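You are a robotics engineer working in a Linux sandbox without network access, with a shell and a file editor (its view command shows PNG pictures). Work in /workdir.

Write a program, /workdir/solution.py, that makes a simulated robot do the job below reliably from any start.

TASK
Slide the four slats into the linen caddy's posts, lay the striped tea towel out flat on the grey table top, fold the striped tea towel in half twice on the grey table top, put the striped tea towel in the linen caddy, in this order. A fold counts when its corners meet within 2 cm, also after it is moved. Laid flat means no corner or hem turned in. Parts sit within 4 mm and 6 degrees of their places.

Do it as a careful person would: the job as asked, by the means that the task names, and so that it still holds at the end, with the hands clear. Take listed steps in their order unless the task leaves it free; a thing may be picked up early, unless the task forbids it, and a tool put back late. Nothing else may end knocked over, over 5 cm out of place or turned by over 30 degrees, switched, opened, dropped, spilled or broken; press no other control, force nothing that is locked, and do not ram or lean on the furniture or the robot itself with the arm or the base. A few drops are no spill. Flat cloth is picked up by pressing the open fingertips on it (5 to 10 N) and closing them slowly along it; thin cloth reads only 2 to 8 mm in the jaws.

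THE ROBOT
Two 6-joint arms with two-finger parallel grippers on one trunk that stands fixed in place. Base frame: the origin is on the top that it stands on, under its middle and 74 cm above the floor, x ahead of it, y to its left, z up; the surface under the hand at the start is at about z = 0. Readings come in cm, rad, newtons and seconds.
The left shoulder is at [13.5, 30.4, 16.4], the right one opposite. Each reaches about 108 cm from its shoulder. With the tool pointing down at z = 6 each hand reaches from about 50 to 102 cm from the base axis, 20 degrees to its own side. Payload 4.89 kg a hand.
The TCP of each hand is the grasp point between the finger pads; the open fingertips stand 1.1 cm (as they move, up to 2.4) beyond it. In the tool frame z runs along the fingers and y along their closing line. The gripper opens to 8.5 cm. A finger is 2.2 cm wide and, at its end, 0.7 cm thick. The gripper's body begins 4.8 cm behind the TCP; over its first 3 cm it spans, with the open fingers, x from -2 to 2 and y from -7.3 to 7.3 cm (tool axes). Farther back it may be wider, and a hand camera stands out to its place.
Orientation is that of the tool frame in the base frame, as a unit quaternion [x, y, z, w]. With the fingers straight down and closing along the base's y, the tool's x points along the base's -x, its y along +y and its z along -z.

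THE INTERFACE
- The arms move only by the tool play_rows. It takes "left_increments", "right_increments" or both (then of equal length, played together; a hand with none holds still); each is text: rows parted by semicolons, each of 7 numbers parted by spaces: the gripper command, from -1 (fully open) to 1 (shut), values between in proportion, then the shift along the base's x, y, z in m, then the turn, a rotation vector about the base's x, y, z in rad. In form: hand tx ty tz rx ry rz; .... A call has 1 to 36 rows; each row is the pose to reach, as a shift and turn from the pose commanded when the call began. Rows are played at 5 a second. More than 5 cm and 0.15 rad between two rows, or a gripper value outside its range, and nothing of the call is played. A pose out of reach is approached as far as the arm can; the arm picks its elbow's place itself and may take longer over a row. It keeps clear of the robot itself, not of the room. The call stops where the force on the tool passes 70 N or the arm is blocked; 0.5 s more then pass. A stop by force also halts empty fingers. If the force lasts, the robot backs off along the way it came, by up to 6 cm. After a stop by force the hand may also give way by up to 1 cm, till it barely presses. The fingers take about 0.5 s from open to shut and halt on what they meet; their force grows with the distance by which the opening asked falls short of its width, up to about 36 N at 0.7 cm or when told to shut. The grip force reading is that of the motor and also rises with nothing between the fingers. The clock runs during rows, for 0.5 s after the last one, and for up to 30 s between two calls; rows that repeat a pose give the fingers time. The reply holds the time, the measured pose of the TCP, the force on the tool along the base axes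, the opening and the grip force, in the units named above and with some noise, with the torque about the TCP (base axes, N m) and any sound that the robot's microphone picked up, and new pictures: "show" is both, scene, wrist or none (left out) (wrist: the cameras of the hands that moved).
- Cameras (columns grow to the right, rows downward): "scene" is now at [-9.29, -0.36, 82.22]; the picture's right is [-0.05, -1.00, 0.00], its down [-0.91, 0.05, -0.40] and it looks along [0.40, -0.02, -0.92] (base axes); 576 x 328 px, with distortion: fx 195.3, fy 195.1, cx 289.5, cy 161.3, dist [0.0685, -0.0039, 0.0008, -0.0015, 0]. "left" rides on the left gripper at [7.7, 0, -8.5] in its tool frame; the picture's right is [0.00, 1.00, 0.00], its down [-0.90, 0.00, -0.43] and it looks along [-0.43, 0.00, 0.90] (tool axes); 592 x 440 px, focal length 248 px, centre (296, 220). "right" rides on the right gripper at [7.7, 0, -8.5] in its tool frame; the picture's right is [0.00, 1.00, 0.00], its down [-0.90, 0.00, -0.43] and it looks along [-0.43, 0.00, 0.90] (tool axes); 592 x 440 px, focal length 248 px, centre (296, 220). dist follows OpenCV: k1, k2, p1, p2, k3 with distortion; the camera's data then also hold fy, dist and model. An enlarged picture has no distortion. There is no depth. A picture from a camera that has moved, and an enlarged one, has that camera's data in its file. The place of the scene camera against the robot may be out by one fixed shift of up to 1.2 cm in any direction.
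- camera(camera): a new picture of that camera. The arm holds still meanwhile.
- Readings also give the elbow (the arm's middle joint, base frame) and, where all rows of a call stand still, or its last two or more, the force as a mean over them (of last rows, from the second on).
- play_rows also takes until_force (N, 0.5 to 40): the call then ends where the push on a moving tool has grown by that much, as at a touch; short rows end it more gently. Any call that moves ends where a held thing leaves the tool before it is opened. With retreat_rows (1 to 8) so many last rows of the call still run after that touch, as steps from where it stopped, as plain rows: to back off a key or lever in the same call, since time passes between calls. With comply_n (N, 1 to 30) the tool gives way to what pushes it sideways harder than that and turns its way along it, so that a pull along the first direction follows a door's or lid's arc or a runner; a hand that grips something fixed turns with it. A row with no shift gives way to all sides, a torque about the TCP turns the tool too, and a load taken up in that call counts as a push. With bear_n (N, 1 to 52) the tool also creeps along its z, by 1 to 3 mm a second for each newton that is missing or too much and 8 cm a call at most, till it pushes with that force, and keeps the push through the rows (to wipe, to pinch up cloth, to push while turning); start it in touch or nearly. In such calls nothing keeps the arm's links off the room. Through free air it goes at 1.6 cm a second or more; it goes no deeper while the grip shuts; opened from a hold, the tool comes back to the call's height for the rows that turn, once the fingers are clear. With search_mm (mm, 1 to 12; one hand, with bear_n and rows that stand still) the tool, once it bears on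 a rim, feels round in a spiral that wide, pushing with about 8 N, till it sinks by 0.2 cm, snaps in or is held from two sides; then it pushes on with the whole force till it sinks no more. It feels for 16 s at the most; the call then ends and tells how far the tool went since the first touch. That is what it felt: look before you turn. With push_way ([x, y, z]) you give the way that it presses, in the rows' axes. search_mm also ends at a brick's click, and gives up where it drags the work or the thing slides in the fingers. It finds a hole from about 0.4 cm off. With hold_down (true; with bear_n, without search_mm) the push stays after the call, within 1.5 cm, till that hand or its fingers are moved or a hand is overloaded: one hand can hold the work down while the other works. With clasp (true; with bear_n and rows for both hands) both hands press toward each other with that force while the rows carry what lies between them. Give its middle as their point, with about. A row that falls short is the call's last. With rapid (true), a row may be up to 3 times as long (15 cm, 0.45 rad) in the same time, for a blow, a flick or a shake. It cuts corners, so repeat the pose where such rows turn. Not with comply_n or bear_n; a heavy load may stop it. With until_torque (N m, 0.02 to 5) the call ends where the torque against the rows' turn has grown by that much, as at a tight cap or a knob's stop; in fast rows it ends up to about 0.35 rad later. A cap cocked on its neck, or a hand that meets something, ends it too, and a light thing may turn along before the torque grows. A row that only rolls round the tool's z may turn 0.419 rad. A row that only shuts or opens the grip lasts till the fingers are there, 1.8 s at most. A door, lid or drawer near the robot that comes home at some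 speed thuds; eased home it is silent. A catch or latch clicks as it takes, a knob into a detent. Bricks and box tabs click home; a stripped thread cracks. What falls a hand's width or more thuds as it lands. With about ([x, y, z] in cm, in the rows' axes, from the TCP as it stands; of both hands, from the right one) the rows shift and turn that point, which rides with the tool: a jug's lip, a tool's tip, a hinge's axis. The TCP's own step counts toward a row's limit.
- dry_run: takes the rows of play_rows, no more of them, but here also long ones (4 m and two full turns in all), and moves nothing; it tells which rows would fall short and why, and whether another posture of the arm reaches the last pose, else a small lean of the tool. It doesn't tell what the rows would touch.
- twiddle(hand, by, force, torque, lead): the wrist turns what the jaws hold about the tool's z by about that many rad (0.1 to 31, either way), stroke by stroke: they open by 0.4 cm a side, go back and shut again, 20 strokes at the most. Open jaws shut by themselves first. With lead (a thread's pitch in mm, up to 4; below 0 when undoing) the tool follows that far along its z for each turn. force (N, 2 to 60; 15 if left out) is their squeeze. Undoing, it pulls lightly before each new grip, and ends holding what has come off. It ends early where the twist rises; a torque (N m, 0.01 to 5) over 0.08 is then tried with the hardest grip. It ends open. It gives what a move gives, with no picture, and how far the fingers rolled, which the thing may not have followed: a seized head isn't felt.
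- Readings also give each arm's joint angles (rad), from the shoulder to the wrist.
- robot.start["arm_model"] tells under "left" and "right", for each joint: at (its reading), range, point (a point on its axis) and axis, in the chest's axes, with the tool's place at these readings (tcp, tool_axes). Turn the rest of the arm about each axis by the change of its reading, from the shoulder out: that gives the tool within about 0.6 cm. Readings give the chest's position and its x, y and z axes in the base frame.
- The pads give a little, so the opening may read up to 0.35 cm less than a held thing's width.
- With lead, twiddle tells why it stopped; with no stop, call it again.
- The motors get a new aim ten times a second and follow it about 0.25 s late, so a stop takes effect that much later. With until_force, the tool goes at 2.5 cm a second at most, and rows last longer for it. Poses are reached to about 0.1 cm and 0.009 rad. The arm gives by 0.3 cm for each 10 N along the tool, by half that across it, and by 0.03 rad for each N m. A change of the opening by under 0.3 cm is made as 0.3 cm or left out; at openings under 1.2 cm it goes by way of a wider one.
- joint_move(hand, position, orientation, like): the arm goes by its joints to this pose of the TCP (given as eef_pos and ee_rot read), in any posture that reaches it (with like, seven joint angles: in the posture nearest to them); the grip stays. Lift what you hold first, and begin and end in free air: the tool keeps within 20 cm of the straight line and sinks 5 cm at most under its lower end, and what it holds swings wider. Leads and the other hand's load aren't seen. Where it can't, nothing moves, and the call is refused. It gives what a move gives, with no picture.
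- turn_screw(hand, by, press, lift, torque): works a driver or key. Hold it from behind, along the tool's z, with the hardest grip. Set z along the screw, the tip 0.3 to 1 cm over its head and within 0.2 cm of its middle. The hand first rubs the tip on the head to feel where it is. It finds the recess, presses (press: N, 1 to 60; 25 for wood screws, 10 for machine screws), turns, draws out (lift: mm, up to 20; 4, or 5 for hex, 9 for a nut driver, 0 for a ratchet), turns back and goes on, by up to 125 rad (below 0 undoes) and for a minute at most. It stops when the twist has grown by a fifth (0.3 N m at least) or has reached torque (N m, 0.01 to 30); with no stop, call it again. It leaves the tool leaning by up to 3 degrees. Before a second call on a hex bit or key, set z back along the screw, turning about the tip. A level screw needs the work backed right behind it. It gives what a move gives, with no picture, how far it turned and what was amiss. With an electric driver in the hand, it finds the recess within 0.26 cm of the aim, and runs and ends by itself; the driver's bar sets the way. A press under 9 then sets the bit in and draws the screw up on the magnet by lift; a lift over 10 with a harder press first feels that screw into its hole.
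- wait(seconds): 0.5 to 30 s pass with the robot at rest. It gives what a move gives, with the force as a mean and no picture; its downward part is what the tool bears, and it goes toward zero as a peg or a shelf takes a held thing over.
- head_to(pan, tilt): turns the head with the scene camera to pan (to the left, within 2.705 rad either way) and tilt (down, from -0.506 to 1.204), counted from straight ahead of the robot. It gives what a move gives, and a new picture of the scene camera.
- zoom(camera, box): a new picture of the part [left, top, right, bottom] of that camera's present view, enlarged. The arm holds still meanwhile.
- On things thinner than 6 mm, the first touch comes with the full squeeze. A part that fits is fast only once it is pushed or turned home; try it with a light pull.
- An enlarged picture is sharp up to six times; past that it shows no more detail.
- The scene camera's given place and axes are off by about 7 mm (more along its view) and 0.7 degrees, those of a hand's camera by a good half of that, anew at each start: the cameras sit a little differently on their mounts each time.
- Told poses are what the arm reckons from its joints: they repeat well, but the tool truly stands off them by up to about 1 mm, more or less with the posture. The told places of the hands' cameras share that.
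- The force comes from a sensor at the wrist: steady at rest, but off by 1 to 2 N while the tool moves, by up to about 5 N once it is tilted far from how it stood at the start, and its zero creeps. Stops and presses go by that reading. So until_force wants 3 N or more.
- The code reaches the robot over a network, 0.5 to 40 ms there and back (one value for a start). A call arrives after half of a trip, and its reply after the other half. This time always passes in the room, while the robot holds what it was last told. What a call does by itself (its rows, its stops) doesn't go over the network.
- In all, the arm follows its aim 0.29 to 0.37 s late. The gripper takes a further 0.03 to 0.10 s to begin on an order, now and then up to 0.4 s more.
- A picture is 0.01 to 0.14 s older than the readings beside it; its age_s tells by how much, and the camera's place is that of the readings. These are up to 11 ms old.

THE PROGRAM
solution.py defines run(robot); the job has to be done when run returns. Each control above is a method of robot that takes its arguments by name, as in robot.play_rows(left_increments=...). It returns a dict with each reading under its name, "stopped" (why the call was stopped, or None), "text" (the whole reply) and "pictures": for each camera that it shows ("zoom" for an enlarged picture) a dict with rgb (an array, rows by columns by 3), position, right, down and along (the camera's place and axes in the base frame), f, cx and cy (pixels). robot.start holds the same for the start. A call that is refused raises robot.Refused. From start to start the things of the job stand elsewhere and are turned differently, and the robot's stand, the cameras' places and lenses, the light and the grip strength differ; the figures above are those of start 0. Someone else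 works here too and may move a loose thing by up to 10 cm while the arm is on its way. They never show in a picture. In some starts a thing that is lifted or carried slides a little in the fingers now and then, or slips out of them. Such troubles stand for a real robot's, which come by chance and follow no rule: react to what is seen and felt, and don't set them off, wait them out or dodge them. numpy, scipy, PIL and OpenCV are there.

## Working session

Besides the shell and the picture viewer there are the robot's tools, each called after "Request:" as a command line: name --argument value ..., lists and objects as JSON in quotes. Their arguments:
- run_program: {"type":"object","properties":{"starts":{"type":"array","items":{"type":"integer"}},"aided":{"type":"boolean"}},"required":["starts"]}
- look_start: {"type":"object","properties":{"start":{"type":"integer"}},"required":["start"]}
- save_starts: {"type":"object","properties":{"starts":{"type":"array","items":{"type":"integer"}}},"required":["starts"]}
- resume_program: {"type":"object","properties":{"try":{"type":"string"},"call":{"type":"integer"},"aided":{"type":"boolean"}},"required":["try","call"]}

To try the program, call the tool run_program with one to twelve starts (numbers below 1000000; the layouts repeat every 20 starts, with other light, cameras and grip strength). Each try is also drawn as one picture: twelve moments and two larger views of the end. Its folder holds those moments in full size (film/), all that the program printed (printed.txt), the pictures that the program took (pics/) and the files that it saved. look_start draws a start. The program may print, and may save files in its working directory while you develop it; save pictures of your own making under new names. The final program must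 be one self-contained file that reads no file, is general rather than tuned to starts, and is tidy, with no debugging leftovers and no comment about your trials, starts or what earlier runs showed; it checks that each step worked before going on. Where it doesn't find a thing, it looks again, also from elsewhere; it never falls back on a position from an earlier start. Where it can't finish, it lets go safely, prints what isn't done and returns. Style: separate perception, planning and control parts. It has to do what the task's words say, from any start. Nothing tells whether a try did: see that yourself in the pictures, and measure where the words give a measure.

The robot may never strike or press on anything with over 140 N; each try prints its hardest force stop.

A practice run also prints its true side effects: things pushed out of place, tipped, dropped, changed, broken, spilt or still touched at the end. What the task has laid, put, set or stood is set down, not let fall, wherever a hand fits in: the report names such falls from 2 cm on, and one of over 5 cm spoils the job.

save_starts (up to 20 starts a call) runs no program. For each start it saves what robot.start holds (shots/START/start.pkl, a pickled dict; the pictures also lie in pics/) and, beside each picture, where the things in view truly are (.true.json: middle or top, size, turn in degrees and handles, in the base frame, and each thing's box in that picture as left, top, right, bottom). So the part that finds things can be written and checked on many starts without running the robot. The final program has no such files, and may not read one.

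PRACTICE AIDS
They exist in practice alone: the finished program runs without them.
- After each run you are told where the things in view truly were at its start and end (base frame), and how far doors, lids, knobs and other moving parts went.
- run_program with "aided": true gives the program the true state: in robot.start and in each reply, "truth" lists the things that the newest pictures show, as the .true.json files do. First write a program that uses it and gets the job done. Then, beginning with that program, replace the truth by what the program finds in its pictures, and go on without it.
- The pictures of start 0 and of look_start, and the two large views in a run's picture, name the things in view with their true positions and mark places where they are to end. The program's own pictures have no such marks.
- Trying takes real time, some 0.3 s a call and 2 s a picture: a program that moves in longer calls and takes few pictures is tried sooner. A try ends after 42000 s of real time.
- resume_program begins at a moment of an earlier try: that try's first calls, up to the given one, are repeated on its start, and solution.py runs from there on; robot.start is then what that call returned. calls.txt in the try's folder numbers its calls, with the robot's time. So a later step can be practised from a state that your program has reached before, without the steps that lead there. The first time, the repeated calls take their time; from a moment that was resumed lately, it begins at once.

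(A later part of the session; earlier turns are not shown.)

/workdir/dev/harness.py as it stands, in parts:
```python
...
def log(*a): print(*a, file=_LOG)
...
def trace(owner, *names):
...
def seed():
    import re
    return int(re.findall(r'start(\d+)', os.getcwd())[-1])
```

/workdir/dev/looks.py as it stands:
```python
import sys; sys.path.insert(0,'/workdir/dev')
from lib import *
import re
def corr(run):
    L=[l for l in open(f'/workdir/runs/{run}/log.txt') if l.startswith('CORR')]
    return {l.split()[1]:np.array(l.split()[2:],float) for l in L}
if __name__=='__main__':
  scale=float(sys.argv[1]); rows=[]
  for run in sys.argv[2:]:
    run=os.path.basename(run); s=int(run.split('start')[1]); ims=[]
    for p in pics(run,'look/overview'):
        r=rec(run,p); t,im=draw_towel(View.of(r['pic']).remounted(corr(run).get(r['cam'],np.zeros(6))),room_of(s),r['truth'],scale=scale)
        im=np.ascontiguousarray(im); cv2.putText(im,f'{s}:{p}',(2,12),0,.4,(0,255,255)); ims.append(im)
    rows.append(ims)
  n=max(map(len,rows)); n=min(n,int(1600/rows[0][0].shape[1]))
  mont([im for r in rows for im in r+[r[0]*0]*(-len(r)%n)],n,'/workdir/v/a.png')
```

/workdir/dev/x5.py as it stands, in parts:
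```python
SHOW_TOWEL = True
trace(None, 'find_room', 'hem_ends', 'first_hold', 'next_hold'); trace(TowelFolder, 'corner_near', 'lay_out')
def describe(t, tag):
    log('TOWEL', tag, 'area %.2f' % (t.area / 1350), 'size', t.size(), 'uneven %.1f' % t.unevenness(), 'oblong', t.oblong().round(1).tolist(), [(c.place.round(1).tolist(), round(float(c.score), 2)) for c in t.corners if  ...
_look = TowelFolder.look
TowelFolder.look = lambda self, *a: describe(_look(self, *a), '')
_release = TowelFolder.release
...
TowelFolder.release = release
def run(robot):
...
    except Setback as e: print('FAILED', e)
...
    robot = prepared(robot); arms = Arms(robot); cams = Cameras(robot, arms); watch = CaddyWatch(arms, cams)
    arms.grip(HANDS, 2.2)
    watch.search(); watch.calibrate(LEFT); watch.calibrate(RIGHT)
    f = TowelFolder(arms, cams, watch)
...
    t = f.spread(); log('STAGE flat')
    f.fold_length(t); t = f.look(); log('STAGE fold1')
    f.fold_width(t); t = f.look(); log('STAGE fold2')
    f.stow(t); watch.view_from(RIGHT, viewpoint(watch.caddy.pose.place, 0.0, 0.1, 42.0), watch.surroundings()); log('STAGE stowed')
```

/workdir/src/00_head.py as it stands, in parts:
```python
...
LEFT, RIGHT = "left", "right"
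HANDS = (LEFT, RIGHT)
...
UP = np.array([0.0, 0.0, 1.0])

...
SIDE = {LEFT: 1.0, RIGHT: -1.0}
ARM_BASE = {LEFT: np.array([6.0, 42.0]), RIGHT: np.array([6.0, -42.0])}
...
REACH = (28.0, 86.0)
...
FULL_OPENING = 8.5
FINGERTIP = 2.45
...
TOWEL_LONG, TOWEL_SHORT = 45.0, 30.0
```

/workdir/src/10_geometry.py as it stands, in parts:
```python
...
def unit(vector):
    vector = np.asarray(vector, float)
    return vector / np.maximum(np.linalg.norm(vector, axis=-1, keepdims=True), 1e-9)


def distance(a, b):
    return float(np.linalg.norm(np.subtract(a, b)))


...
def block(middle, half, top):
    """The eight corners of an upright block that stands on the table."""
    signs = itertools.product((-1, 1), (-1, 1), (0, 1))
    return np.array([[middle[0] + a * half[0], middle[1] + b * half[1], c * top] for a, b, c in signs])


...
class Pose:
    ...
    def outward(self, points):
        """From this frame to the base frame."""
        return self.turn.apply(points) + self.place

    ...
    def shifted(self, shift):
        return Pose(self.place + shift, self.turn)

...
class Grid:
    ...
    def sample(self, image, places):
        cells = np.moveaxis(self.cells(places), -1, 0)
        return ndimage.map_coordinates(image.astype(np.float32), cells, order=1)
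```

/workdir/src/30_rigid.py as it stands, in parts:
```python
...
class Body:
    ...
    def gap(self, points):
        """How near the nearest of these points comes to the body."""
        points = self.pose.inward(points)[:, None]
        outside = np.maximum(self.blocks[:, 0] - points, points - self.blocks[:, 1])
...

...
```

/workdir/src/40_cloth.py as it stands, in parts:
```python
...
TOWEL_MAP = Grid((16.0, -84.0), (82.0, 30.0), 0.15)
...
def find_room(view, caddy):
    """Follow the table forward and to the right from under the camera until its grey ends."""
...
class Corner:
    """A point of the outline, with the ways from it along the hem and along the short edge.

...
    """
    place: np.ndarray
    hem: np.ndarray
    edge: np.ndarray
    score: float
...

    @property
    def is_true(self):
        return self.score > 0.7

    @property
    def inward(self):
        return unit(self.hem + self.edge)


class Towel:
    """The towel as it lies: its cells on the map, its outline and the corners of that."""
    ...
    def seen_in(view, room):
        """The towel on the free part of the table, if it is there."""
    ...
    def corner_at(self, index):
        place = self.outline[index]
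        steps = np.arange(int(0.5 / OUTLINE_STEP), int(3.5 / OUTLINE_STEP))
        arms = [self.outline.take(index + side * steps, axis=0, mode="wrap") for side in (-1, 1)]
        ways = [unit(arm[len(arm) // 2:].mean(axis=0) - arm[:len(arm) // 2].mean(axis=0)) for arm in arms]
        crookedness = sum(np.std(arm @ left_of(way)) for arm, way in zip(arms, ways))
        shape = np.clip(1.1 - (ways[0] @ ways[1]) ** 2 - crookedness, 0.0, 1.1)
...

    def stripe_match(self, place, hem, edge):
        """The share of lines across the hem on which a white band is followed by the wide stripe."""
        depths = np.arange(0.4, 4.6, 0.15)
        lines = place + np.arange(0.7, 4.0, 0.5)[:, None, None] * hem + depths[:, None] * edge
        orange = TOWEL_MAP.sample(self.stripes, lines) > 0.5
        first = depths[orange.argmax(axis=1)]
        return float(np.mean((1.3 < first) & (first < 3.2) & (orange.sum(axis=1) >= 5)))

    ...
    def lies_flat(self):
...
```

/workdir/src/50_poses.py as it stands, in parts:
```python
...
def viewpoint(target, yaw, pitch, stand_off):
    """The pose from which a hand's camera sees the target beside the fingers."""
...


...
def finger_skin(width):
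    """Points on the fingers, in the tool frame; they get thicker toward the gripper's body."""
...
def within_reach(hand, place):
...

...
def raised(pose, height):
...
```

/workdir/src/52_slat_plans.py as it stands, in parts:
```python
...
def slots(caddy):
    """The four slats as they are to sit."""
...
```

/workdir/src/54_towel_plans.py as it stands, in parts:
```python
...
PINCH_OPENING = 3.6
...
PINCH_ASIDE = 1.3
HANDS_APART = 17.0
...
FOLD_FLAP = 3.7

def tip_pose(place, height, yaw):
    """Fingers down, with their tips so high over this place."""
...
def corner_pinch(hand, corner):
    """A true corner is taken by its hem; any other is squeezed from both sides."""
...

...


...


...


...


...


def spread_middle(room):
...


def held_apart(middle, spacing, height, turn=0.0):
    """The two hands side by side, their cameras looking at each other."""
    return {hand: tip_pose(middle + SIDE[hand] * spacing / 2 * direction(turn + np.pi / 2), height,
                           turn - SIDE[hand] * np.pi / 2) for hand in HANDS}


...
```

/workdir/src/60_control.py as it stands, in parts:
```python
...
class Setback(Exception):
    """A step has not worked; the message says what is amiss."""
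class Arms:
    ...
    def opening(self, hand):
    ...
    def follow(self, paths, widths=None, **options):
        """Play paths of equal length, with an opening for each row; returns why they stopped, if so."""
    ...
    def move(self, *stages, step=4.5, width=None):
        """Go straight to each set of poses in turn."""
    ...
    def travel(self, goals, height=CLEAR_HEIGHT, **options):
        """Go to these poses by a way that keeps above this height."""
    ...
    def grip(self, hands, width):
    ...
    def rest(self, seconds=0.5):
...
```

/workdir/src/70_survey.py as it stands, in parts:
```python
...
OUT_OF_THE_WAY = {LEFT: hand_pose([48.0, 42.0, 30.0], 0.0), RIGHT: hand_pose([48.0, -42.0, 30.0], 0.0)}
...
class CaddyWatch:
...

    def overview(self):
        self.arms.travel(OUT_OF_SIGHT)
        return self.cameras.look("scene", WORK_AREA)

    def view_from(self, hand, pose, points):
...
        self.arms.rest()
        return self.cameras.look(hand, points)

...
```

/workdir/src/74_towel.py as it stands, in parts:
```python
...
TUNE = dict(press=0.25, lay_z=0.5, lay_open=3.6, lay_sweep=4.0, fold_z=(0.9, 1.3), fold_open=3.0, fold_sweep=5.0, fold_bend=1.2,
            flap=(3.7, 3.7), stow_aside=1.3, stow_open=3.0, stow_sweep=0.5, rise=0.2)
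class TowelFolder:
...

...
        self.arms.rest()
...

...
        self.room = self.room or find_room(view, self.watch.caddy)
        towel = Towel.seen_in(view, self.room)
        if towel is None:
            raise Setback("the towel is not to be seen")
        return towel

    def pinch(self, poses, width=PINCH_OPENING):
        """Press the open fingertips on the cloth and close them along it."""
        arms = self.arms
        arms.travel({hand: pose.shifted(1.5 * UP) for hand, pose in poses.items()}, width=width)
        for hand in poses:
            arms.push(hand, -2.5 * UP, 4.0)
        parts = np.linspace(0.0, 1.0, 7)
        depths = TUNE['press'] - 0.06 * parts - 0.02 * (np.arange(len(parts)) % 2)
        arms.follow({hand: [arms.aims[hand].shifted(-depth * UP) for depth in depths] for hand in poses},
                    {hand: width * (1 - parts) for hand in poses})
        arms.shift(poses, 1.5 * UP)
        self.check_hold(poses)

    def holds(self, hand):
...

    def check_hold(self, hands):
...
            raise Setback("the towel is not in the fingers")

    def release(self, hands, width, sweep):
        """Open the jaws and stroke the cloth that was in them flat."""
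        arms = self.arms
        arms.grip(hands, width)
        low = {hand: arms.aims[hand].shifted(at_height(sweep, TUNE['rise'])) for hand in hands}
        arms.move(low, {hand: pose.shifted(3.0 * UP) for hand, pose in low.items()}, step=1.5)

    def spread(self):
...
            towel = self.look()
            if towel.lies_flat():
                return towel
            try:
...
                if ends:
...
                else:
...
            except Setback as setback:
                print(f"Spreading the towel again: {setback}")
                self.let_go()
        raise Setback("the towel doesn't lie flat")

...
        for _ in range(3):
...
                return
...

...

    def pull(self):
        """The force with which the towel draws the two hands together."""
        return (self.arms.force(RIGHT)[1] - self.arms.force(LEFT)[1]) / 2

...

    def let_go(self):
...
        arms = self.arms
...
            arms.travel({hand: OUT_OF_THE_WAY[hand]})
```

View /workdir/v/a.png

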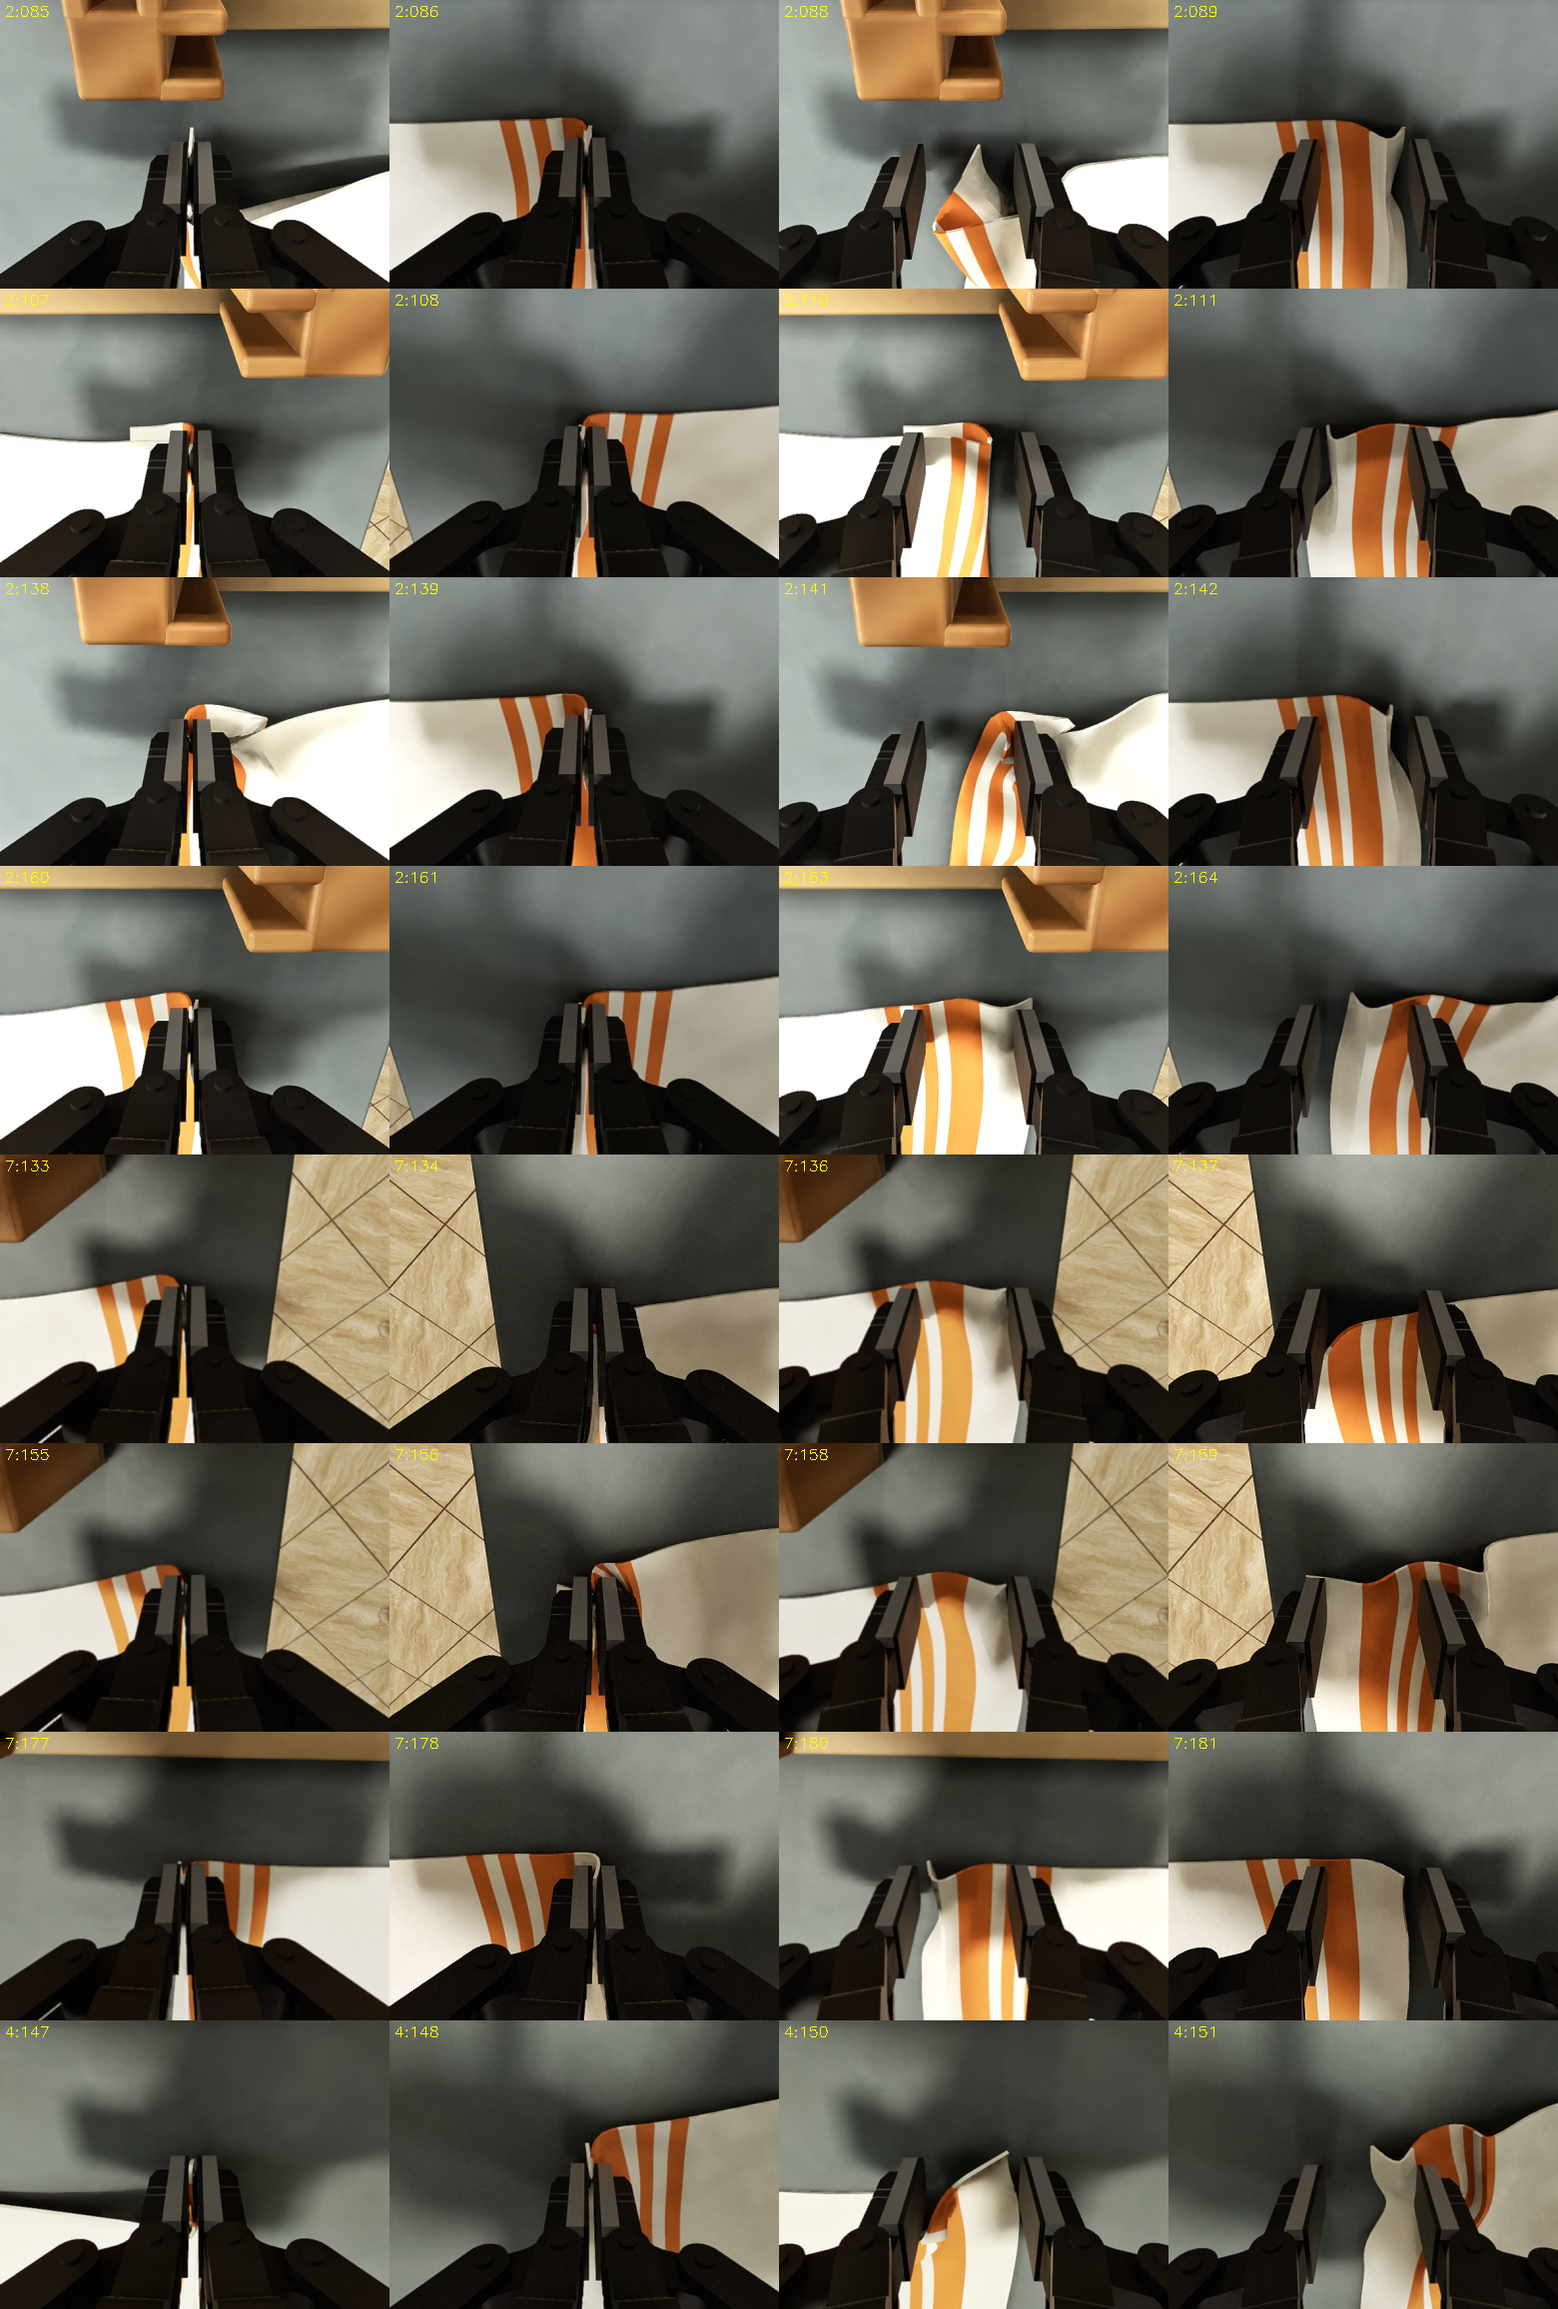

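```bash
cd /workdir; python3 - <<'EOF'
import re
def between(s,a,b,new):
    i=s.index(a); j=s.index(b,i) if b else len(s); return s[:i]+new+s[j:]
p='src/00_head.py'; s=open(p).read()
s=s.replace('HANDS = (LEFT, RIGHT)\n','HANDS = (LEFT, RIGHT)\nOTHER = {LEFT: RIGHT, RIGHT: LEFT}\n'); open(p,'w').write(s)
p='src/70_survey.py'; s=open(p).read()
s=s.replace("""        other, = set(HANDS) - {hand}
        self.arms.travel({hand: pose, other: OUT_OF_THE_WAY[other]})""","""        self.arms.travel(OUT_OF_THE_WAY | {hand: pose})"""); open(p,'w').write(s)
p='src/54_towel_plans.py'; s=open(p).read()
s=between(s,'def can_pinch','def held_apart','''def can_pinch(hand, corner, room):
    pose = corner_pinch(hand, corner)
    fingers = pose.outward(finger_skin(PINCH_OPENING))
    return (within_reach(hand, pose.place) and pose.place[0] < room.far - 0.5 and pose.place[1] > room.right + 0.5
            and min(wall.gap(fingers) for wall in [room.caddy, *slots(room.caddy)]) > 0.2)


def leads_to(corner, place):
    """Whether this is a true corner whose hem may well end at that place."""
    way = place[:2] - corner.place
    return corner.is_true and corner.hem @ unit(way) > 0.8 and -7.0 < np.linalg.norm(way) - TOWEL_LONG < 1.5


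def hem_ends(towel, room):
    """The two corners of a hem that lies open, one for each hand, if there are such."""
    pairs = [{LEFT: left, RIGHT: right} for left, right in itertools.permutations(towel.corners, 2)
             if left.place[1] > right.place[1] and leads_to(left, right.place) and leads_to(right, left.place)
             and can_pinch(LEFT, left, room) and can_pinch(RIGHT, right, room)]
    return max(pairs, key=lambda pair: pair[LEFT].score + pair[RIGHT].score, default=None)


def first_hold(towel, room):
    """The hand and the corner by which a crumpled towel is taken up."""
    choices = [(hand, corner) for hand in HANDS for corner in towel.corners if can_pinch(hand, corner, room)]
    return max(choices, key=lambda choice: (choice[0] == RIGHT, choice[1].score + choice[1].freedom), default=None)


def next_hold(towel, room, hand, held):
    """The corner for the free hand: the other end of the held hem, or else the farthest one."""
    choices = [corner for corner in towel.corners
               if SIDE[hand] * (corner.place[1] - held[1]) > HANDS_APART and can_pinch(hand, corner, room)]
    return max(choices, default=None,
               key=lambda corner: (leads_to(corner, held), distance(corner.place, held[:2]) + 8.0 * corner.is_true))


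def spread_middle(room):
    """Where the flat towel is to lie: beside the caddy, as far out as the table and the left arm allow."""
    y = room.left - CADDY_BERTH - TOWEL_LONG / 2
    reach = ARM_BASE[LEFT][0] + np.sqrt(max(REACH[1] ** 2 - (y + FOLD_FLAP - ARM_BASE[LEFT][1]) ** 2, 0.0))
    return np.array([min(room.far - 1.0, max(reach + PINCH_ASIDE, 61.0)) - TOWEL_SHORT / 2, y])


''')
s=s.replace("HANDS_APART = 17.0\n","HANDS_APART = 17.0\nCADDY_BERTH = 4.0\nHEM_SPAN = TOWEL_LONG - 2 * PINCH_ASIDE\n")
open(p,'w').write(s)
p='src/40_cloth.py'; s=open(p).read()
s=s.replace("""    The score tells how well the stripes and the angle there suit a true corner of the towel.
""","""    The score tells how well the stripes and the angle there suit a true corner of the towel, the
    freedom how much bare table lies beside its two edges.
""").replace("    score: float\n","    score: float\n    freedom: float\n")
s=between(s,"        return max((Corner(","    def stripe_match",'''        beside = [place + run * way - other for way, other in (ways, ways[::-1]) for run in np.arange(0.0, 8.0, 0.25)]
        freedom = 1.0 - TOWEL_MAP.sample(self.cells, beside).mean()
        return max((Corner(place, hem, edge, shape * self.stripe_match(place, hem, edge), freedom)
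                    for hem, edge in (ways, ways[::-1])), key=lambda corner: corner.score)

''')
open(p,'w').write(s)
p='src/74_towel.py'; s=open(p).read()
s=between(s,"    def overview(self)","    def pinch(",'''    def overview(self, hand):
        """A picture of the free part of the table; the other hand stays put if it holds the towel."""
        side = self.watch.caddy.pose.place[1]
        pose = viewpoint([43.0, side - (41.0 if hand == RIGHT else 21.0), 0.0], 0.0, 0.15, 54.0)
        idle = {other: OUT_OF_THE_WAY[other] for other in HANDS if not self.holds(other)}
        self.arms.travel(idle | {hand: pose}, width=FULL_OPENING)
        self.arms.rest()
        return self.cameras.look(hand, block((47.0, side - 44.0), (28.0, 40.0), 0.0))

    def look(self, hand=RIGHT):
        view = self.overview(hand)
        self.room = self.room or find_room(view, self.watch.caddy)
        towel = Towel.seen_in(view, self.room)
        if towel is None:
            raise Setback("the towel is not to be seen")
        return towel

''')
s=between(s,"    def check_hold(","    def release(",'''    def holds(self, hand):
        return self.arms.widths[hand] == 0.0 and self.arms.opening(hand) > 0.06

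    def check_hold(self, hands):
        if not all(map(self.holds, hands)):
            raise Setback("the towel is not in the fingers")

''')
s=between(s,"    def spread(self)","    def pull(self)",'''    def spread(self):
        for _ in range(5):
            towel = self.look()
            if towel.lies_flat():
                return towel
            try:
                ends = hem_ends(towel, self.room)
                if ends:
                    self.pinch({hand: corner_pinch(hand, corner) for hand, corner in ends.items()})
                    self.lay_out()
                else:
                    self.find_hem(towel)
                self.release(HANDS, TUNE['lay_open'], np.array([-TUNE['lay_sweep'], 0.0]))
            except Setback as setback:
                print(f"Spreading the towel again: {setback}")
                self.let_go()
        raise Setback("the towel doesn't lie flat")

    def find_hem(self, towel):
        """Go from corner to corner, hand over hand, until the hands hold the two ends of a hem."""
        choice = first_hold(towel, self.room)
        if choice is None:
            raise Setback("the towel is out of reach")
        holder, held = choice
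        self.pinch({holder: corner_pinch(holder, held)})
        self.trail(holder)
        for _ in range(3):
            self.check_hold([holder])
            free = OTHER[holder]
            corner = next_hold(self.look(free), self.room, free, self.arms.aims[holder].place)
            if corner is None:
                raise Setback("no second corner is within reach")
            self.pinch({free: corner_pinch(free, corner)})
            if abs(self.lay_out() - HEM_SPAN) < 2.5:
                return
            if corner.is_true or not held.is_true:
                holder, held = free, corner
            self.release([OTHER[holder]], PINCH_OPENING, np.array([-TUNE['lay_sweep'], 0.0]))

    def trail(self, hand):
        """Let the towel hang from one hand and draw it out along the table."""
        arms, room = self.arms, self.room
        start, end = np.array([44.0, room.left - 6.0]), np.array([44.0, max(room.right + 4.0, room.left - 60.0)])
        while not within_reach(hand, end):
            end[1] += 1.0
        arms.move({hand: raised(arms.aims[hand], 30.0)}, {hand: tip_pose(start, 55.0, np.pi / 2)})
        self.shake([hand])
        arms.move({hand: tip_pose(end, 0.6, np.pi / 2)}, step=3.5)

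    def shake(self, hands):
        swings = 4.8 * np.sin(np.arange(1, 13) * np.pi / 2)
        self.arms.follow({hand: [self.arms.aims[hand].shifted([swing, 0.0, 0.0]) for swing in swings] for hand in hands})
        self.arms.rest(1.5)

    def lay_out(self):
        """Stretch the towel between the hands and draw it over the far edge onto the table; returns their span."""
        arms, room = self.arms, self.room
        near = spread_middle(room)[0] - TOWEL_SHORT / 2
        span = distance(arms.aims[LEFT].place, arms.aims[RIGHT].place) - 1.0

        def hands_at(x, height):
            left = room.left - CADDY_BERTH - PINCH_ASIDE
            return held_apart(np.array([x, left - max(span, HEM_SPAN) / 2]), span, height)

        arms.move({hand: raised(arms.aims[hand], 22.0) for hand in HANDS}, hands_at(near + 18.0, 36.0), step=3.5)
        arms.rest()
        slack = self.pull()
        while span < 52.0 and self.pull() < slack + 1.5:
            self.check_hold(HANDS)
            span += 1.2
            arms.move(hands_at(near + 18.0, 36.0))
        taut, span = span, span - 1.0
        arms.move(hands_at(near + 18.0, 36.0))
        self.shake(HANDS)
        self.check_hold(HANDS)
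        beyond = room.far + 3.0
        while not within_reach(LEFT, hands_at(beyond + 3.0, 0.0)[LEFT].place):
            beyond -= 1.0
        arms.move(hands_at(beyond, 32.0), step=3.0)
        arms.rest()
        arms.move(hands_at(beyond - 3.0, 18.0), hands_at(near + 1.5, TUNE['lay_z']), step=2.5)
        self.check_hold(HANDS)
        return taut

''')
s=between(s,"    def let_go(self)",None,'''    def let_go(self):
        """After a setback: lay down what is still held, and open both hands."""
        arms = self.arms
        for hand in sorted(HANDS, key=self.holds):
            if self.holds(hand) and not self.holds(OTHER[hand]) and arms.aims[hand].place[2] > FINGERTIP + 3.0:
                self.trail(hand)
            arms.grip([hand], PINCH_OPENING)
            arms.travel({hand: OUT_OF_THE_WAY[hand]})
''')
open(p,'w').write(s)
p='dev/x5.py'; s=open(p).read()
s=s.replace("'stretching_pinches', 'shaking_pinch', 'calibrate'); trace(TowelFolder, 'corner_near', 'check_hold')","'hem_ends', 'first_hold', 'next_hold'); trace(TowelFolder, 'corner_near', 'lay_out')")
s=s.replace("lambda self: describe(_look(self), '')","lambda self, *a: describe(_look(self, *a), '')")
s=between(s,"    if seed() % 2","    t = f.spread()","    for h in HANDS: log('CORR', h, *cams.corrections[h])\n")
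s=s.replace("def run(robot):","def run(robot):\n    try: go(robot)\n    except Setback as e: print('FAILED', e)\ndef go(robot):")
open(p,'w').write(s)
EOF
sed -i "s/corr(run).get('right'/corr(run).get(r['cam']/" dev/looks.py; ./build.sh x5
```

```text
1719 solution.py
```

Request:
run_program --starts '[0,1,2,3,12,7]' --aided true

```text
start 0: the program ran to its end; ended at 397 s after 204 calls; force stops 0; side effects: striped tea towel is still touched; picture: runs/015_start0/film.png
truly, at the start (base frame, cm): linen caddy middle [49.2, 16.6, 3.2], turned 97.0 degrees; long green slat middle [45.5, 32.9, 3.3], turned 180.0 degrees; short green slat middle [45.5, 36.3, 3.3], turned 180.0 degrees; short green slat middle [45.5, 39.7, 3.3], turned 180.0 degrees; long green slat middle [45.5, 43.1, 3.3], turned 180.0 degrees; striped tea towel middle [44.3, -17.4, 2.1], its own corners [[32.4, -19.8, 0.1], [35.9, -10.3, 0.1], [41.0, -10.1, 0.1], [53.1, -24.0, 0.1]], 21% lying open; grey table top top [27.0, -1.0, 0.0], turned 90.0 degrees; linen caddy top [49.2, 16.6, 0.8], turned 97.0 degrees; slat rack middle [45.5, 38.0, 1.1], turned 90.0 degrees
truly, at the end (base frame, cm): linen caddy middle [51.9, 18.0, 3.2], turned 97.0 degrees; long green slat middle [45.5, 32.9, 3.3], turned 180.0 degrees; short green slat middle [45.5, 36.3, 3.3], turned 180.0 degrees; short green slat middle [45.5, 39.7, 3.3], turned 180.0 degrees; long green slat middle [45.5, 43.1, 3.3], turned 180.0 degrees; striped tea towel middle [56.3, -13.2, 0.8], its own corners [[43.9, -14.5, 0.6], [65.0, -22.9, 0.8], [63.8, -24.9, 0.1], [62.6, -21.3, 2.4]], 28% lying open; grey table top top [27.0, -1.0, 0.0], turned 90.0 degrees; linen caddy top [51.9, 18.0, 0.8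], turned 97.0 degrees; slat rack middle [45.5, 38.0, 1.1], turned 90.0 degrees
Spreading the towel again: stopped in row 1 (left hand): the held thing left the tool; the commanded pose is now the measured one
FAILED stopped in row 1 (left hand): the held thing left the tool; the commanded pose is now the measured one

start 1: the program ran to its end; ended at 218 s after 117 calls; force stops 0; side effects: none; picture: runs/015_start1/film.png
truly, at the start (base frame, cm): linen caddy middle [46.4, 8.1, 3.2], turned 91.0 degrees; long green slat middle [46.7, 23.8, 3.3], turned -177.0 degrees; short green slat middle [46.6, 27.2, 3.3], turned -177.0 degrees; short green slat middle [46.4, 30.5, 3.3], turned -177.0 degrees; long green slat middle [46.2, 33.9, 3.3], turned -177.0 degrees; striped tea towel middle [44.3, -27.4, 2.1], its own corners [[32.4, -29.8, 0.1], [35.9, -20.3, 0.1], [41.0, -20.1, 0.1], [53.1, -34.0, 0.1]], 21% lying open; grey table top top [27.0, -11.0, 0.0], turned 90.0 degrees; linen caddy top [46.4, 8.1, 0.8], turned 91.0 degrees; slat rack middle [46.5, 28.9, 1.1], turned 93.0 degrees
truly, at the end (base frame, cm): linen caddy middle [46.4, 8.2, 3.2], turned 91.0 degrees; long green slat middle [46.7, 23.8, 3.3], turned -177.0 degrees; short green slat middle [46.6, 27.2, 3.3], turned -177.0 degrees; short green slat middle [46.4, 30.5, 3.3], turned -177.0 degrees; long green slat middle [46.2, 33.9, 3.3], turned -177.0 degrees; striped tea towel middle [46.4, -19.0, 0.3], its own corners [[31.0, -30.7, 1.0], [62.1, -29.8, 0.9], [61.4, -27.8, 2.1], [31.5, -29.9, 0.8]], 50% lying open; grey table top top [27.0, -11.0, 0.0], turned 90.0 degrees
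FAILED the towel is not in the fingers

start 2: the program ran to its end; ended at 170 s after 85 calls; force stops 0; side effects: striped tea towel is still touched; picture: runs/015_start2/film.png
truly, at the start (base frame, cm): linen caddy middle [46.8, 7.6, 3.2], turned 90.0 degrees; long green slat middle [46.1, 24.2, 3.3], turned 174.0 degrees; short green slat middle [46.5, 27.6, 3.3], turned 174.0 degrees; short green slat middle [46.9, 30.9, 3.3], turned 174.0 degrees; long green slat middle [47.2, 34.3, 3.3], turned 174.0 degrees; striped tea towel middle [44.3, -27.4, 2.1], its own corners [[32.4, -29.8, 0.1], [35.9, -20.3, 0.1], [41.0, -20.1, 0.1], [53.1, -34.0, 0.1]], 21% lying open; grey table top top [27.0, -11.0, 0.0], turned 90.0 degrees; linen caddy top [46.8, 7.6, 0.8], turned 90.0 degrees; slat rack middle [46.7, 29.3, 1.1], turned 84.0 degrees
truly, at the end (base frame, cm): linen caddy middle [46.8, 7.6, 3.2], turned 90.0 degrees; long green slat middle [46.1, 24.2, 3.3], turned 174.0 degrees; short green slat middle [46.5, 27.6, 3.3], turned 174.0 degrees; short green slat middle [46.9, 30.9, 3.3], turned 174.0 degrees; long green slat middle [47.2, 34.3, 3.3], turned 174.0 degrees; striped tea towel middle [46.7, -30.0, 0.2], its own corners [[61.6, -53.4, 0.1], [31.1, -53.1, 0.1], [32.0, -7.2, 0.1], [62.4, -10.7, 1.3]], 98% lying open; grey table top top [27.0, -11.0, 0.0], turned 90.0 degrees; linen caddy top [46.8, 7.6, 0.8], turned 90.0 degrees; slat rack middle [46.7, 29.3, 1.1], turned 84.0 degrees
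Spreading the towel again: the towel is not in the fingers
FAILED the towel is not in the fingers

start 3: the program ran to its end; ended at 545 s after 248 calls; force stops 0; side effects: striped tea towel is still touched; picture: runs/015_start3/film.png
truly, at the start (base frame, cm): linen caddy middle [46.7, 8.1, 3.2], turned 89.0 degrees; long green slat middle [48.4, 23.8, 3.3], turned -178.0 degrees; short green slat middle [48.3, 27.2, 3.3], turned -178.0 degrees; short green slat middle [48.2, 30.6, 3.3], turned -178.0 degrees; long green slat middle [48.1, 34.0, 3.3], turned -178.0 degrees; striped tea towel middle [44.3, -27.4, 2.1], its own corners [[32.4, -29.8, 0.1], [35.9, -20.3, 0.1], [41.0, -20.1, 0.1], [53.1, -34.0, 0.1]], 21% lying open; grey table top top [27.0, -11.0, 0.0], turned 90.0 degrees; linen caddy top [46.7, 8.1, 0.8], turned 89.0 degrees; slat rack middle [48.2, 28.9, 1.1], turned 92.0 degrees
truly, at the end (base frame, cm): linen caddy middle [46.7, 8.1, 3.2], turned 89.0 degrees; long green slat middle [48.4, 23.8, 3.3], turned -178.0 degrees; short green slat middle [48.3, 27.2, 3.3], turned -178.0 degrees; short green slat middle [48.2, 30.6, 3.3], turned -178.0 degrees; long green slat middle [48.1, 34.0, 3.3], turned -178.0 degrees; striped tea towel middle [38.8, -29.6, 1.1], its own corners [[29.1, -7.9, 1.1], [38.0, -19.5, 2.9], [58.9, -44.2, 0.1], [30.8, -50.9, 1.7]], 48% lying open; linen caddy top [46.7, 8.1, 0.8], turned 89.0 degrees; slat rack middle [48.2, 28.9, 1.1], turned 92.0 degrees
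Spreading the towel again: the towel is not in the fingers
Spreading the towel again: the towel is not in the fingers
FAILED the towel doesn't lie flat

start 12: the program ran to its end; ended at 219 s after 118 calls; force stops 0; side effects: none; picture: runs/015_start12/film.png
truly, at the start (base frame, cm): linen caddy middle [50.5, 7.5, 3.2], turned 90.0 degrees; long green slat middle [52.8, 23.3, 3.3], turned 177.0 degrees; short green slat middle [53.0, 26.7, 3.3], turned 177.0 degrees; short green slat middle [53.1, 30.1, 3.3], turned 177.0 degrees; long green slat middle [53.3, 33.5, 3.3], turned 177.0 degrees; striped tea towel middle [49.3, -27.4, 2.1], its own corners [[37.4, -29.8, 0.1], [40.9, -20.3, 0.1], [46.0, -20.1, 0.1], [58.1, -34.0, 0.1]], 21% lying open; grey table top top [32.0, -11.0, 0.0], turned 90.0 degrees; linen caddy top [50.5, 7.5, 0.8], turned 90.0 degrees; slat rack middle [53.0, 28.4, 1.1], turned 87.0 degrees
truly, at the end (base frame, cm): linen caddy middle [50.5, 7.5, 3.2], turned 90.0 degrees; long green slat middle [52.8, 23.3, 3.3], turned 177.0 degrees; short green slat middle [53.0, 26.7, 3.3], turned 177.0 degrees; short green slat middle [53.1, 30.1, 3.3], turned 177.0 degrees; long green slat middle [53.3, 33.5, 3.3], turned 177.0 degrees; striped tea towel middle [46.3, -19.3, 0.3], its own corners [[31.2, -30.9, 1.2], [62.0, -30.1, 0.9], [61.0, -28.2, 2.1], [31.8, -30.3, 0.8]], 51% lying open; grey table top top [32.0, -11.0, 0.0], turned 90.0 degrees; linen caddy top [50.5, 7.5, 0.8], turned 90.0 degrees
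FAILED the towel is not in the fingers

start 7: the program ran to its end; ended at 206 s after 115 calls; force stops 0; side effects: none; picture: runs/015_start7/film.png
truly, at the start (base frame, cm): linen caddy middle [40.5, 7.5, 3.2], turned 90.0 degrees; long green slat middle [42.6, 23.0, 3.3], turned -178.0 degrees; short green slat middle [42.5, 26.4, 3.3], turned -178.0 degrees; short green slat middle [42.4, 29.8, 3.3], turned -178.0 degrees; long green slat middle [42.3, 33.2, 3.3], turned -178.0 degrees; striped tea towel middle [39.3, -27.4, 2.1], its own corners [[27.4, -29.8, 0.1], [30.9, -20.3, 0.1], [36.0, -20.1, 0.1], [48.1, -34.0, 0.1]], 21% lying open; grey table top top [22.0, -11.0, 0.0], turned 90.0 degrees; linen caddy top [40.5, 7.5, 0.8], turned 90.0 degrees; slat rack middle [42.4, 28.1, 1.1], turned 92.0 degrees
truly, at the end (base frame, cm): linen caddy middle [40.5, 7.5, 3.2], turned 90.0 degrees; long green slat middle [42.6, 23.0, 3.3], turned -178.0 degrees; short green slat middle [42.5, 26.4, 3.3], turned -178.0 degrees; short green slat middle [42.4, 29.8, 3.3], turned -178.0 degrees; long green slat middle [42.3, 33.2, 3.3], turned -178.0 degrees; striped tea towel middle [47.4, -19.3, 0.5], its own corners [[33.1, -32.1, 1.5], [63.1, -30.6, 1.3], [60.6, -29.4, 0.6], [33.7, -29.3, 0.9]], 51% lying open; grey table top top [22.0, -11.0, 0.0], turned 90.0 degrees; linen caddy top [40.5, 7.5, 0.8], turned 90.0 degrees
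FAILED the towel is not in the fingers
```

```bash
cd /workdir; python3 dev/looks.py 0.5 runs/015_start{1,12,7,2,3,0}; cat > dev/lg.sh <<'EOF'
#!/bin/bash
# lg.sh run from to
awk -v a=$2 -v b=$3 '/^#/{n=substr($1,2)+0} n>=a&&n<=b' /workdir/runs/$1/log.txt | grep -v "peek" | sed 's/ T\[[^]]*\]//g; s/stopped in row//; s/the force on the tool changed.*//' | cut -c1-${4:-210}
EOF
chmod +x dev/lg.sh; dev/lg.sh 015_start1 88 117; dev/lg.sh 015_start2 31 42;  dev/lg.sh 015_start2 80 85
```

```text
#88 t=164.3 go/spread/release/release/grip | l [32.5, -9.31, 2.93] y-90.0 F[0.5, 0.2, 0.1] op3.6 | r [32.59, -51.41, 3.0] y90.0 F[0.2, 0.4, -0.2] op3.64 
#89 t=166.4 go/spread/release/release/move | l [28.5, -9.26, 6.11] y-90.0 F[0.0, 0.2, -0.2] op3.6 | r [28.56, -51.41, 6.21] y90.0 F[0.4, 1.1, 0.2] op3.64 
#90 t=170.9 go/spread/look/overview/travel/move | l [47.94, 42.02, 29.95] y-0.1 F[-0.5, 0.2, -0.3] op8.48 | r [49.37, -32.87, 44.46] y0.1 F[0.2, 0.2, -0.9] op8.52 
#91 t=171.9 go/spread/look/overview/rest | l [47.95, 41.99, 29.95] y-0.2 F[-0.4, 0.3, -0.6] op8.48 | r [49.37, -32.83, 44.45] y0.1 F[-0.2, 0.0, -1.1] op8.52 
#92 PIC right go/spread/look/overview/look ([[30.5, -52.8, 1.6], [60.6, -53.3, 1.2], [60.6, -7.5, 0.1], [30.2, -8.7, 1.9]], 0.99, 1.9)
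TOWEL  area 1.07 size [31.   46.4  31.01 45.37] uneven 1.5 oblong [[29.7, -8.0], [60.7, -7.5], [61.1, -53.9], [30.1, -53.4]] [([30.2, -53.3], 1.02), ([61.0, -53.8], 1.0), ([60.6, -7.6], 0.98), ([29.8, -8.2], 0.
STAGE flat
#93 t=178.9 go/fold_length/pinch/travel/move | l [59.43, -8.68, 3.92] y-178.7 F[-0.3, 0.0, -0.1] op3.55 | r [31.09, -9.17, 4.01] y1.0 F[0.1, 0.6, 0.4] op3.6 
#94 t=181.0 go/fold_length/pinch/push | l [59.41, -8.71, 2.5] y-178.9 F[-0.6, 0.7, 1.4] op3.55 STOP  8 (left hand): 
#95 t=183.1 go/fold_length/pinch/push | r [31.06, -9.18, 2.48] y1.0 F[0.7, 0.6, 1.7] op3.6 STOP  8 (right hand): 
#96 t=187.1 go/fold_length/pinch | l [59.44, -8.78, 2.59] y-178.9 F[-1.0, 1.2, 6.0] op0.2 | r [31.18, -9.19, 2.54] y0.9 F[-5.2, -2.6, 33.9] op0.15 
#97 t=187.9 go/fold_length/pinch/shift/move | l [59.4, -8.75, 3.83] y-178.9 F[-1.0, 0.2, -0.3] op0.2 | r [31.15, -9.2, 3.76] y0.9 F[0.8, 0.2, -0.8] op0.15 
#98 t=193.2 go/fold_length/move | l [60.2, -8.41, 22.47] y-180.0 F[-1.1, 0.1, -0.1] op0.2 | r [31.95, -8.34, 22.44] y-0.1 F[1.0, 0.8, 0.0] op0.15 
#99 t=194.2 go/fold_length/fold_over/rest | l [60.2, -8.41, 22.5] y-180.0 F[-1.0, -0.1, -0.2] op0.2 | r [31.94, -8.34, 22.44] y-0.1 F[0.8, 0.7, 0.1] op0.15 
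#100 PIC left go/fold_length/fold_over/corner_near/look ([[31.8, -30.2, 1.5], [62.0, -29.0, 1.2], [61.2, -8.3, 19.9], [31.4, -8.4, 22.0]], 0.51, 22.0)
  > corner_near [61.84, -29.71] (0.2s)
#101 PIC right go/fold_length/fold_over/corner_near/look ([[31.8, -30.2, 1.5], [62.0, -29.0, 1.2], [61.2, -8.3, 19.9], [31.4, -8.4, 22.0]], 0.51, 22.0)
  > corner_near [32.03, -31.18] (0.2s)
#102 t=198.8 go/fold_length/fold_over | l [60.54, -26.09, 3.32] y-177.3 F[-0.1, 0.8, 0.6] op0.24 | r [33.4, -27.38, 3.31] y2.4 F[0.6, 1.1, 0.3] op0.15 
#105 t=199.9 go/fold_length/fold_over/release/grip | l [60.54, -26.09, 3.31] y-177.1 F[0.0, 0.2, -0.2] op2.99 | r [33.4, -27.38, 3.31] y2.9 F[0.8, 0.8, -0.1] op2.96 
#108 t=200.8 go/fold_length/fold_over/release/release/grip | l [60.54, -26.09, 3.32] y-177.1 F[0.0, 0.2, -0.1] op2.99 | r [33.4, -27.38, 3.31] y2.9 F[0.7, 0.6, -0.1] op2.96 
#109 t=203.7 go/fold_length/fold_over/release/release/move | l [60.59, -31.04, 6.52] y-177.1 F[-0.1, 0.0, -0.7] op3.04 | r [33.37, -32.38, 6.5] y2.9 F[-0.2, 0.3, -0.5] op2.96 
#110 t=205.5 go/look/overview/travel/move | l [60.48, -31.02, 8.11] y-177.3 F[-0.5, 0.2, -0.3] op8.48 | r [33.38, -32.39, 11.38] y2.9 F[0.3, 0.1, -0.2] op8.52 
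  NOTE left hand out of reach, approached as far as the arm can: row 2 (row 2: joint 3 at its end (1 is at the shoulder); short by 3.3 cm and 0.0 rad)
#111 t=206.5 go/look/overview/rest | l [60.48, -31.02, 8.11] y-177.3 F[-0.7, 0.4, -0.3] op8.48 | r [33.38, -32.39, 11.38] y2.9 F[0.3, 0.2, -0.3] op8.52 
#112 PIC right go/look/overview/look ([[31.0, -30.7, 1.0], [62.1, -29.8, 0.9], [61.4, -27.8, 2.1], [31.5, -29.9, 0.8]], 0.5, 2.1)
TOWEL  area 0.45 size [32.72 15.5  32.67 21.91] uneven 9.7 oblong [[30.5, -9.0], [62.7, -14.3], [63.9, -29.8], [31.2, -30.9]] [([31.3, -30.8], 1.04), ([62.6, -14.5], 1.02)]
STAGE fold1
#113 t=208.5 go/fold_width/pinch/travel/move | l [60.39, -30.86, 9.31] y-177.3 F[-0.3, -0.1, -0.9] op3.6 | r [33.36, -32.38, 12.54] y2.9 F[0.5, 0.1, -0.1] op3.6 
  NOTE left hand out of reach, approached as far as the arm can: row 2 (row 2: joint 3 at its end (1 is at the shoulder); short by 2.5 cm and 0.0 rad)
#114 t=211.0 go/fold_width/pinch/push | l [60.36, -30.88, 6.88] y-177.3 F[-0.2, 0.0, -0.3] op3.6 
#115 t=213.5 go/fold_width/pinch/push | r [33.44, -32.39, 10.08] y2.9 F[0.1, 0.3, 0.3] op3.6 
#116 t=216.8 go/fold_width/pinch | l [60.36, -30.86, 6.65] y-177.1 F[-0.4, 0.0, 0.0] op0.0 | r [33.44, -32.4, 9.85] y2.9 F[0.2, 0.1, 0.0] op0.0 
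#117 t=217.7 go/fold_width/pinch/shift/move | l [60.36, -30.86, 8.1] y-177.1 F[-0.2, -0.2, -0.2] op0.0 | r [33.43, -32.38, 11.42] y2.9 F[0.1, 0.2, -0.2] op0.0 
#31 t=48.1 go/spread/find_hem/pinch/travel/move | r [36.68, -22.03, 3.95] y-29.5 F[-0.3, 0.0, -0.1] op3.6 
#32 t=50.3 go/spread/find_hem/pinch/push | r [36.75, -22.01, 2.45] y-29.5 F[-0.4, -0.3, 1.7] op3.64 STOP  8 (right hand): 
#33 t=53.6 go/spread/find_hem/pinch | r [36.67, -22.04, 2.62] y-29.5 F[0.2, -0.4, 2.1] op0.24 
#34 t=54.6 go/spread/find_hem/pinch/shift/move | r [36.66, -22.0, 3.71] y-29.5 F[-0.3, -0.3, -0.4] op0.24 
#35 t=60.7 go/spread/find_hem/trail/move | r [43.98, -10.24, 57.42] y90.0 F[-0.1, -0.3, -0.7] op0.24 
#36 t=63.8 go/spread/find_hem/trail/shake | r [43.98, -10.24, 57.46] y90.0 F[-0.1, -0.3, -0.6] op0.24 
#37 t=65.8 go/spread/find_hem/trail/shake/rest | l [47.93, 42.0, 29.96] y0.1 F[0.4, 0.2, 0.5] op8.5 | r [44.0, -10.23, 57.44] y90.0 F[-0.2, -0.3, -0.7] op0.24 
#38 t=71.5 go/spread/find_hem/trail/move | r [43.99, -64.22, 3.03] y90.0 F[-0.4, 0.4, 1.0] op0.24 
#39 t=75.4 go/spread/find_hem/look/overview/travel/move | l [49.27, -13.4, 44.45] y0.2 F[0.4, 0.5, 0.1] op8.5 
#40 t=76.4 go/spread/find_hem/look/overview/rest | l [49.27, -13.36, 44.46] y0.2 F[0.6, 0.5, 0.3] op8.5 | r [43.99, -64.21, 3.03] y90.0 F[-0.5, 0.3, 1.1] op0.24 
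#41 PIC left go/spread/find_hem/look/overview/look ([[43.1, -41.1, 0.4], [44.0, -65.9, 0.6], [39.1, -24.3, 0.1], [51.0, -19.1, 0.1]], 0.4, 4.4)
TOWEL  area 0.44 size [19.77 51.59  1.91 46.57] uneven 4.0 oblong [[39.2, -24.1], [58.8, -21.0], [44.5, -70.6], [42.6, -70.6]] [([39.1, -24.4], 1.04), ([36.7, -40.1], 0.86)]
  > next_hold Corner([39.14, -24.39], [0.15, -0.99], [0.96, 0.27], 1.040, 1.000) (0.0s)
#42 t=81.0 go/spread/find_hem/pinch/travel/move | l [40.49, -25.5, 3.94] y-81.2 F[0.5, 0.3, 0.3] op3.64 
#80 PIC right go/spread/look/overview/look ([[60.2, -54.8, 0.1], [30.4, -53.8, 0.1], [31.8, -7.9, 0.1], [62.6, -9.5, 0.2]], 1.0, 1.2)
TOWEL  area 1.07 size [31.12 45.74 29.82 46.16] uneven 1.3 oblong [[31.8, -7.7], [62.8, -9.5], [60.2, -55.2], [30.4, -53.9]] [([30.7, -54.0], 0.98), ([59.9, -55.2], 1.06), ([62.7, -9.6], 0.95), ([32.1, -7.7], 1
STAGE flat
#81 t=162.7 go/fold_length/pinch/travel/move | l [61.47, -10.63, 3.96] y177.1 F[0.6, -0.2, 0.6] op3.64 | r [32.51, -8.95, 4.0] y-3.2 F[0.2, -0.7, 1.8] op3.57 
#82 t=164.8 go/fold_length/pinch/push | l [61.49, -10.66, 2.49] y177.1 F[0.1, 0.4, 1.9] op3.64 STOP  8 (left hand): 
#83 t=165.8 go/fold_length/pinch/push | r [32.47, -8.99, 3.9] y-3.2 F[-0.1, -0.5, -0.3] op3.57 STOP  2 (right hand): 
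#84 t=169.1 go/fold_length/pinch | l [61.53, -10.7, 2.59] y177.0 F[0.8, -1.4, 5.5] op0.24 | r [32.49, -8.96, 3.75] y-3.2 F[0.4, -0.4, -0.1] op0.0 
#85 t=170.0 go/fold_length/pinch/shift/move | l [61.48, -10.66, 3.81] y177.0 F[0.3, 0.1, -0.5] op0.24 | r [32.46, -9.0, 5.24] y-3.2 F[-0.1, -0.4, -0.6] op0.0 
```

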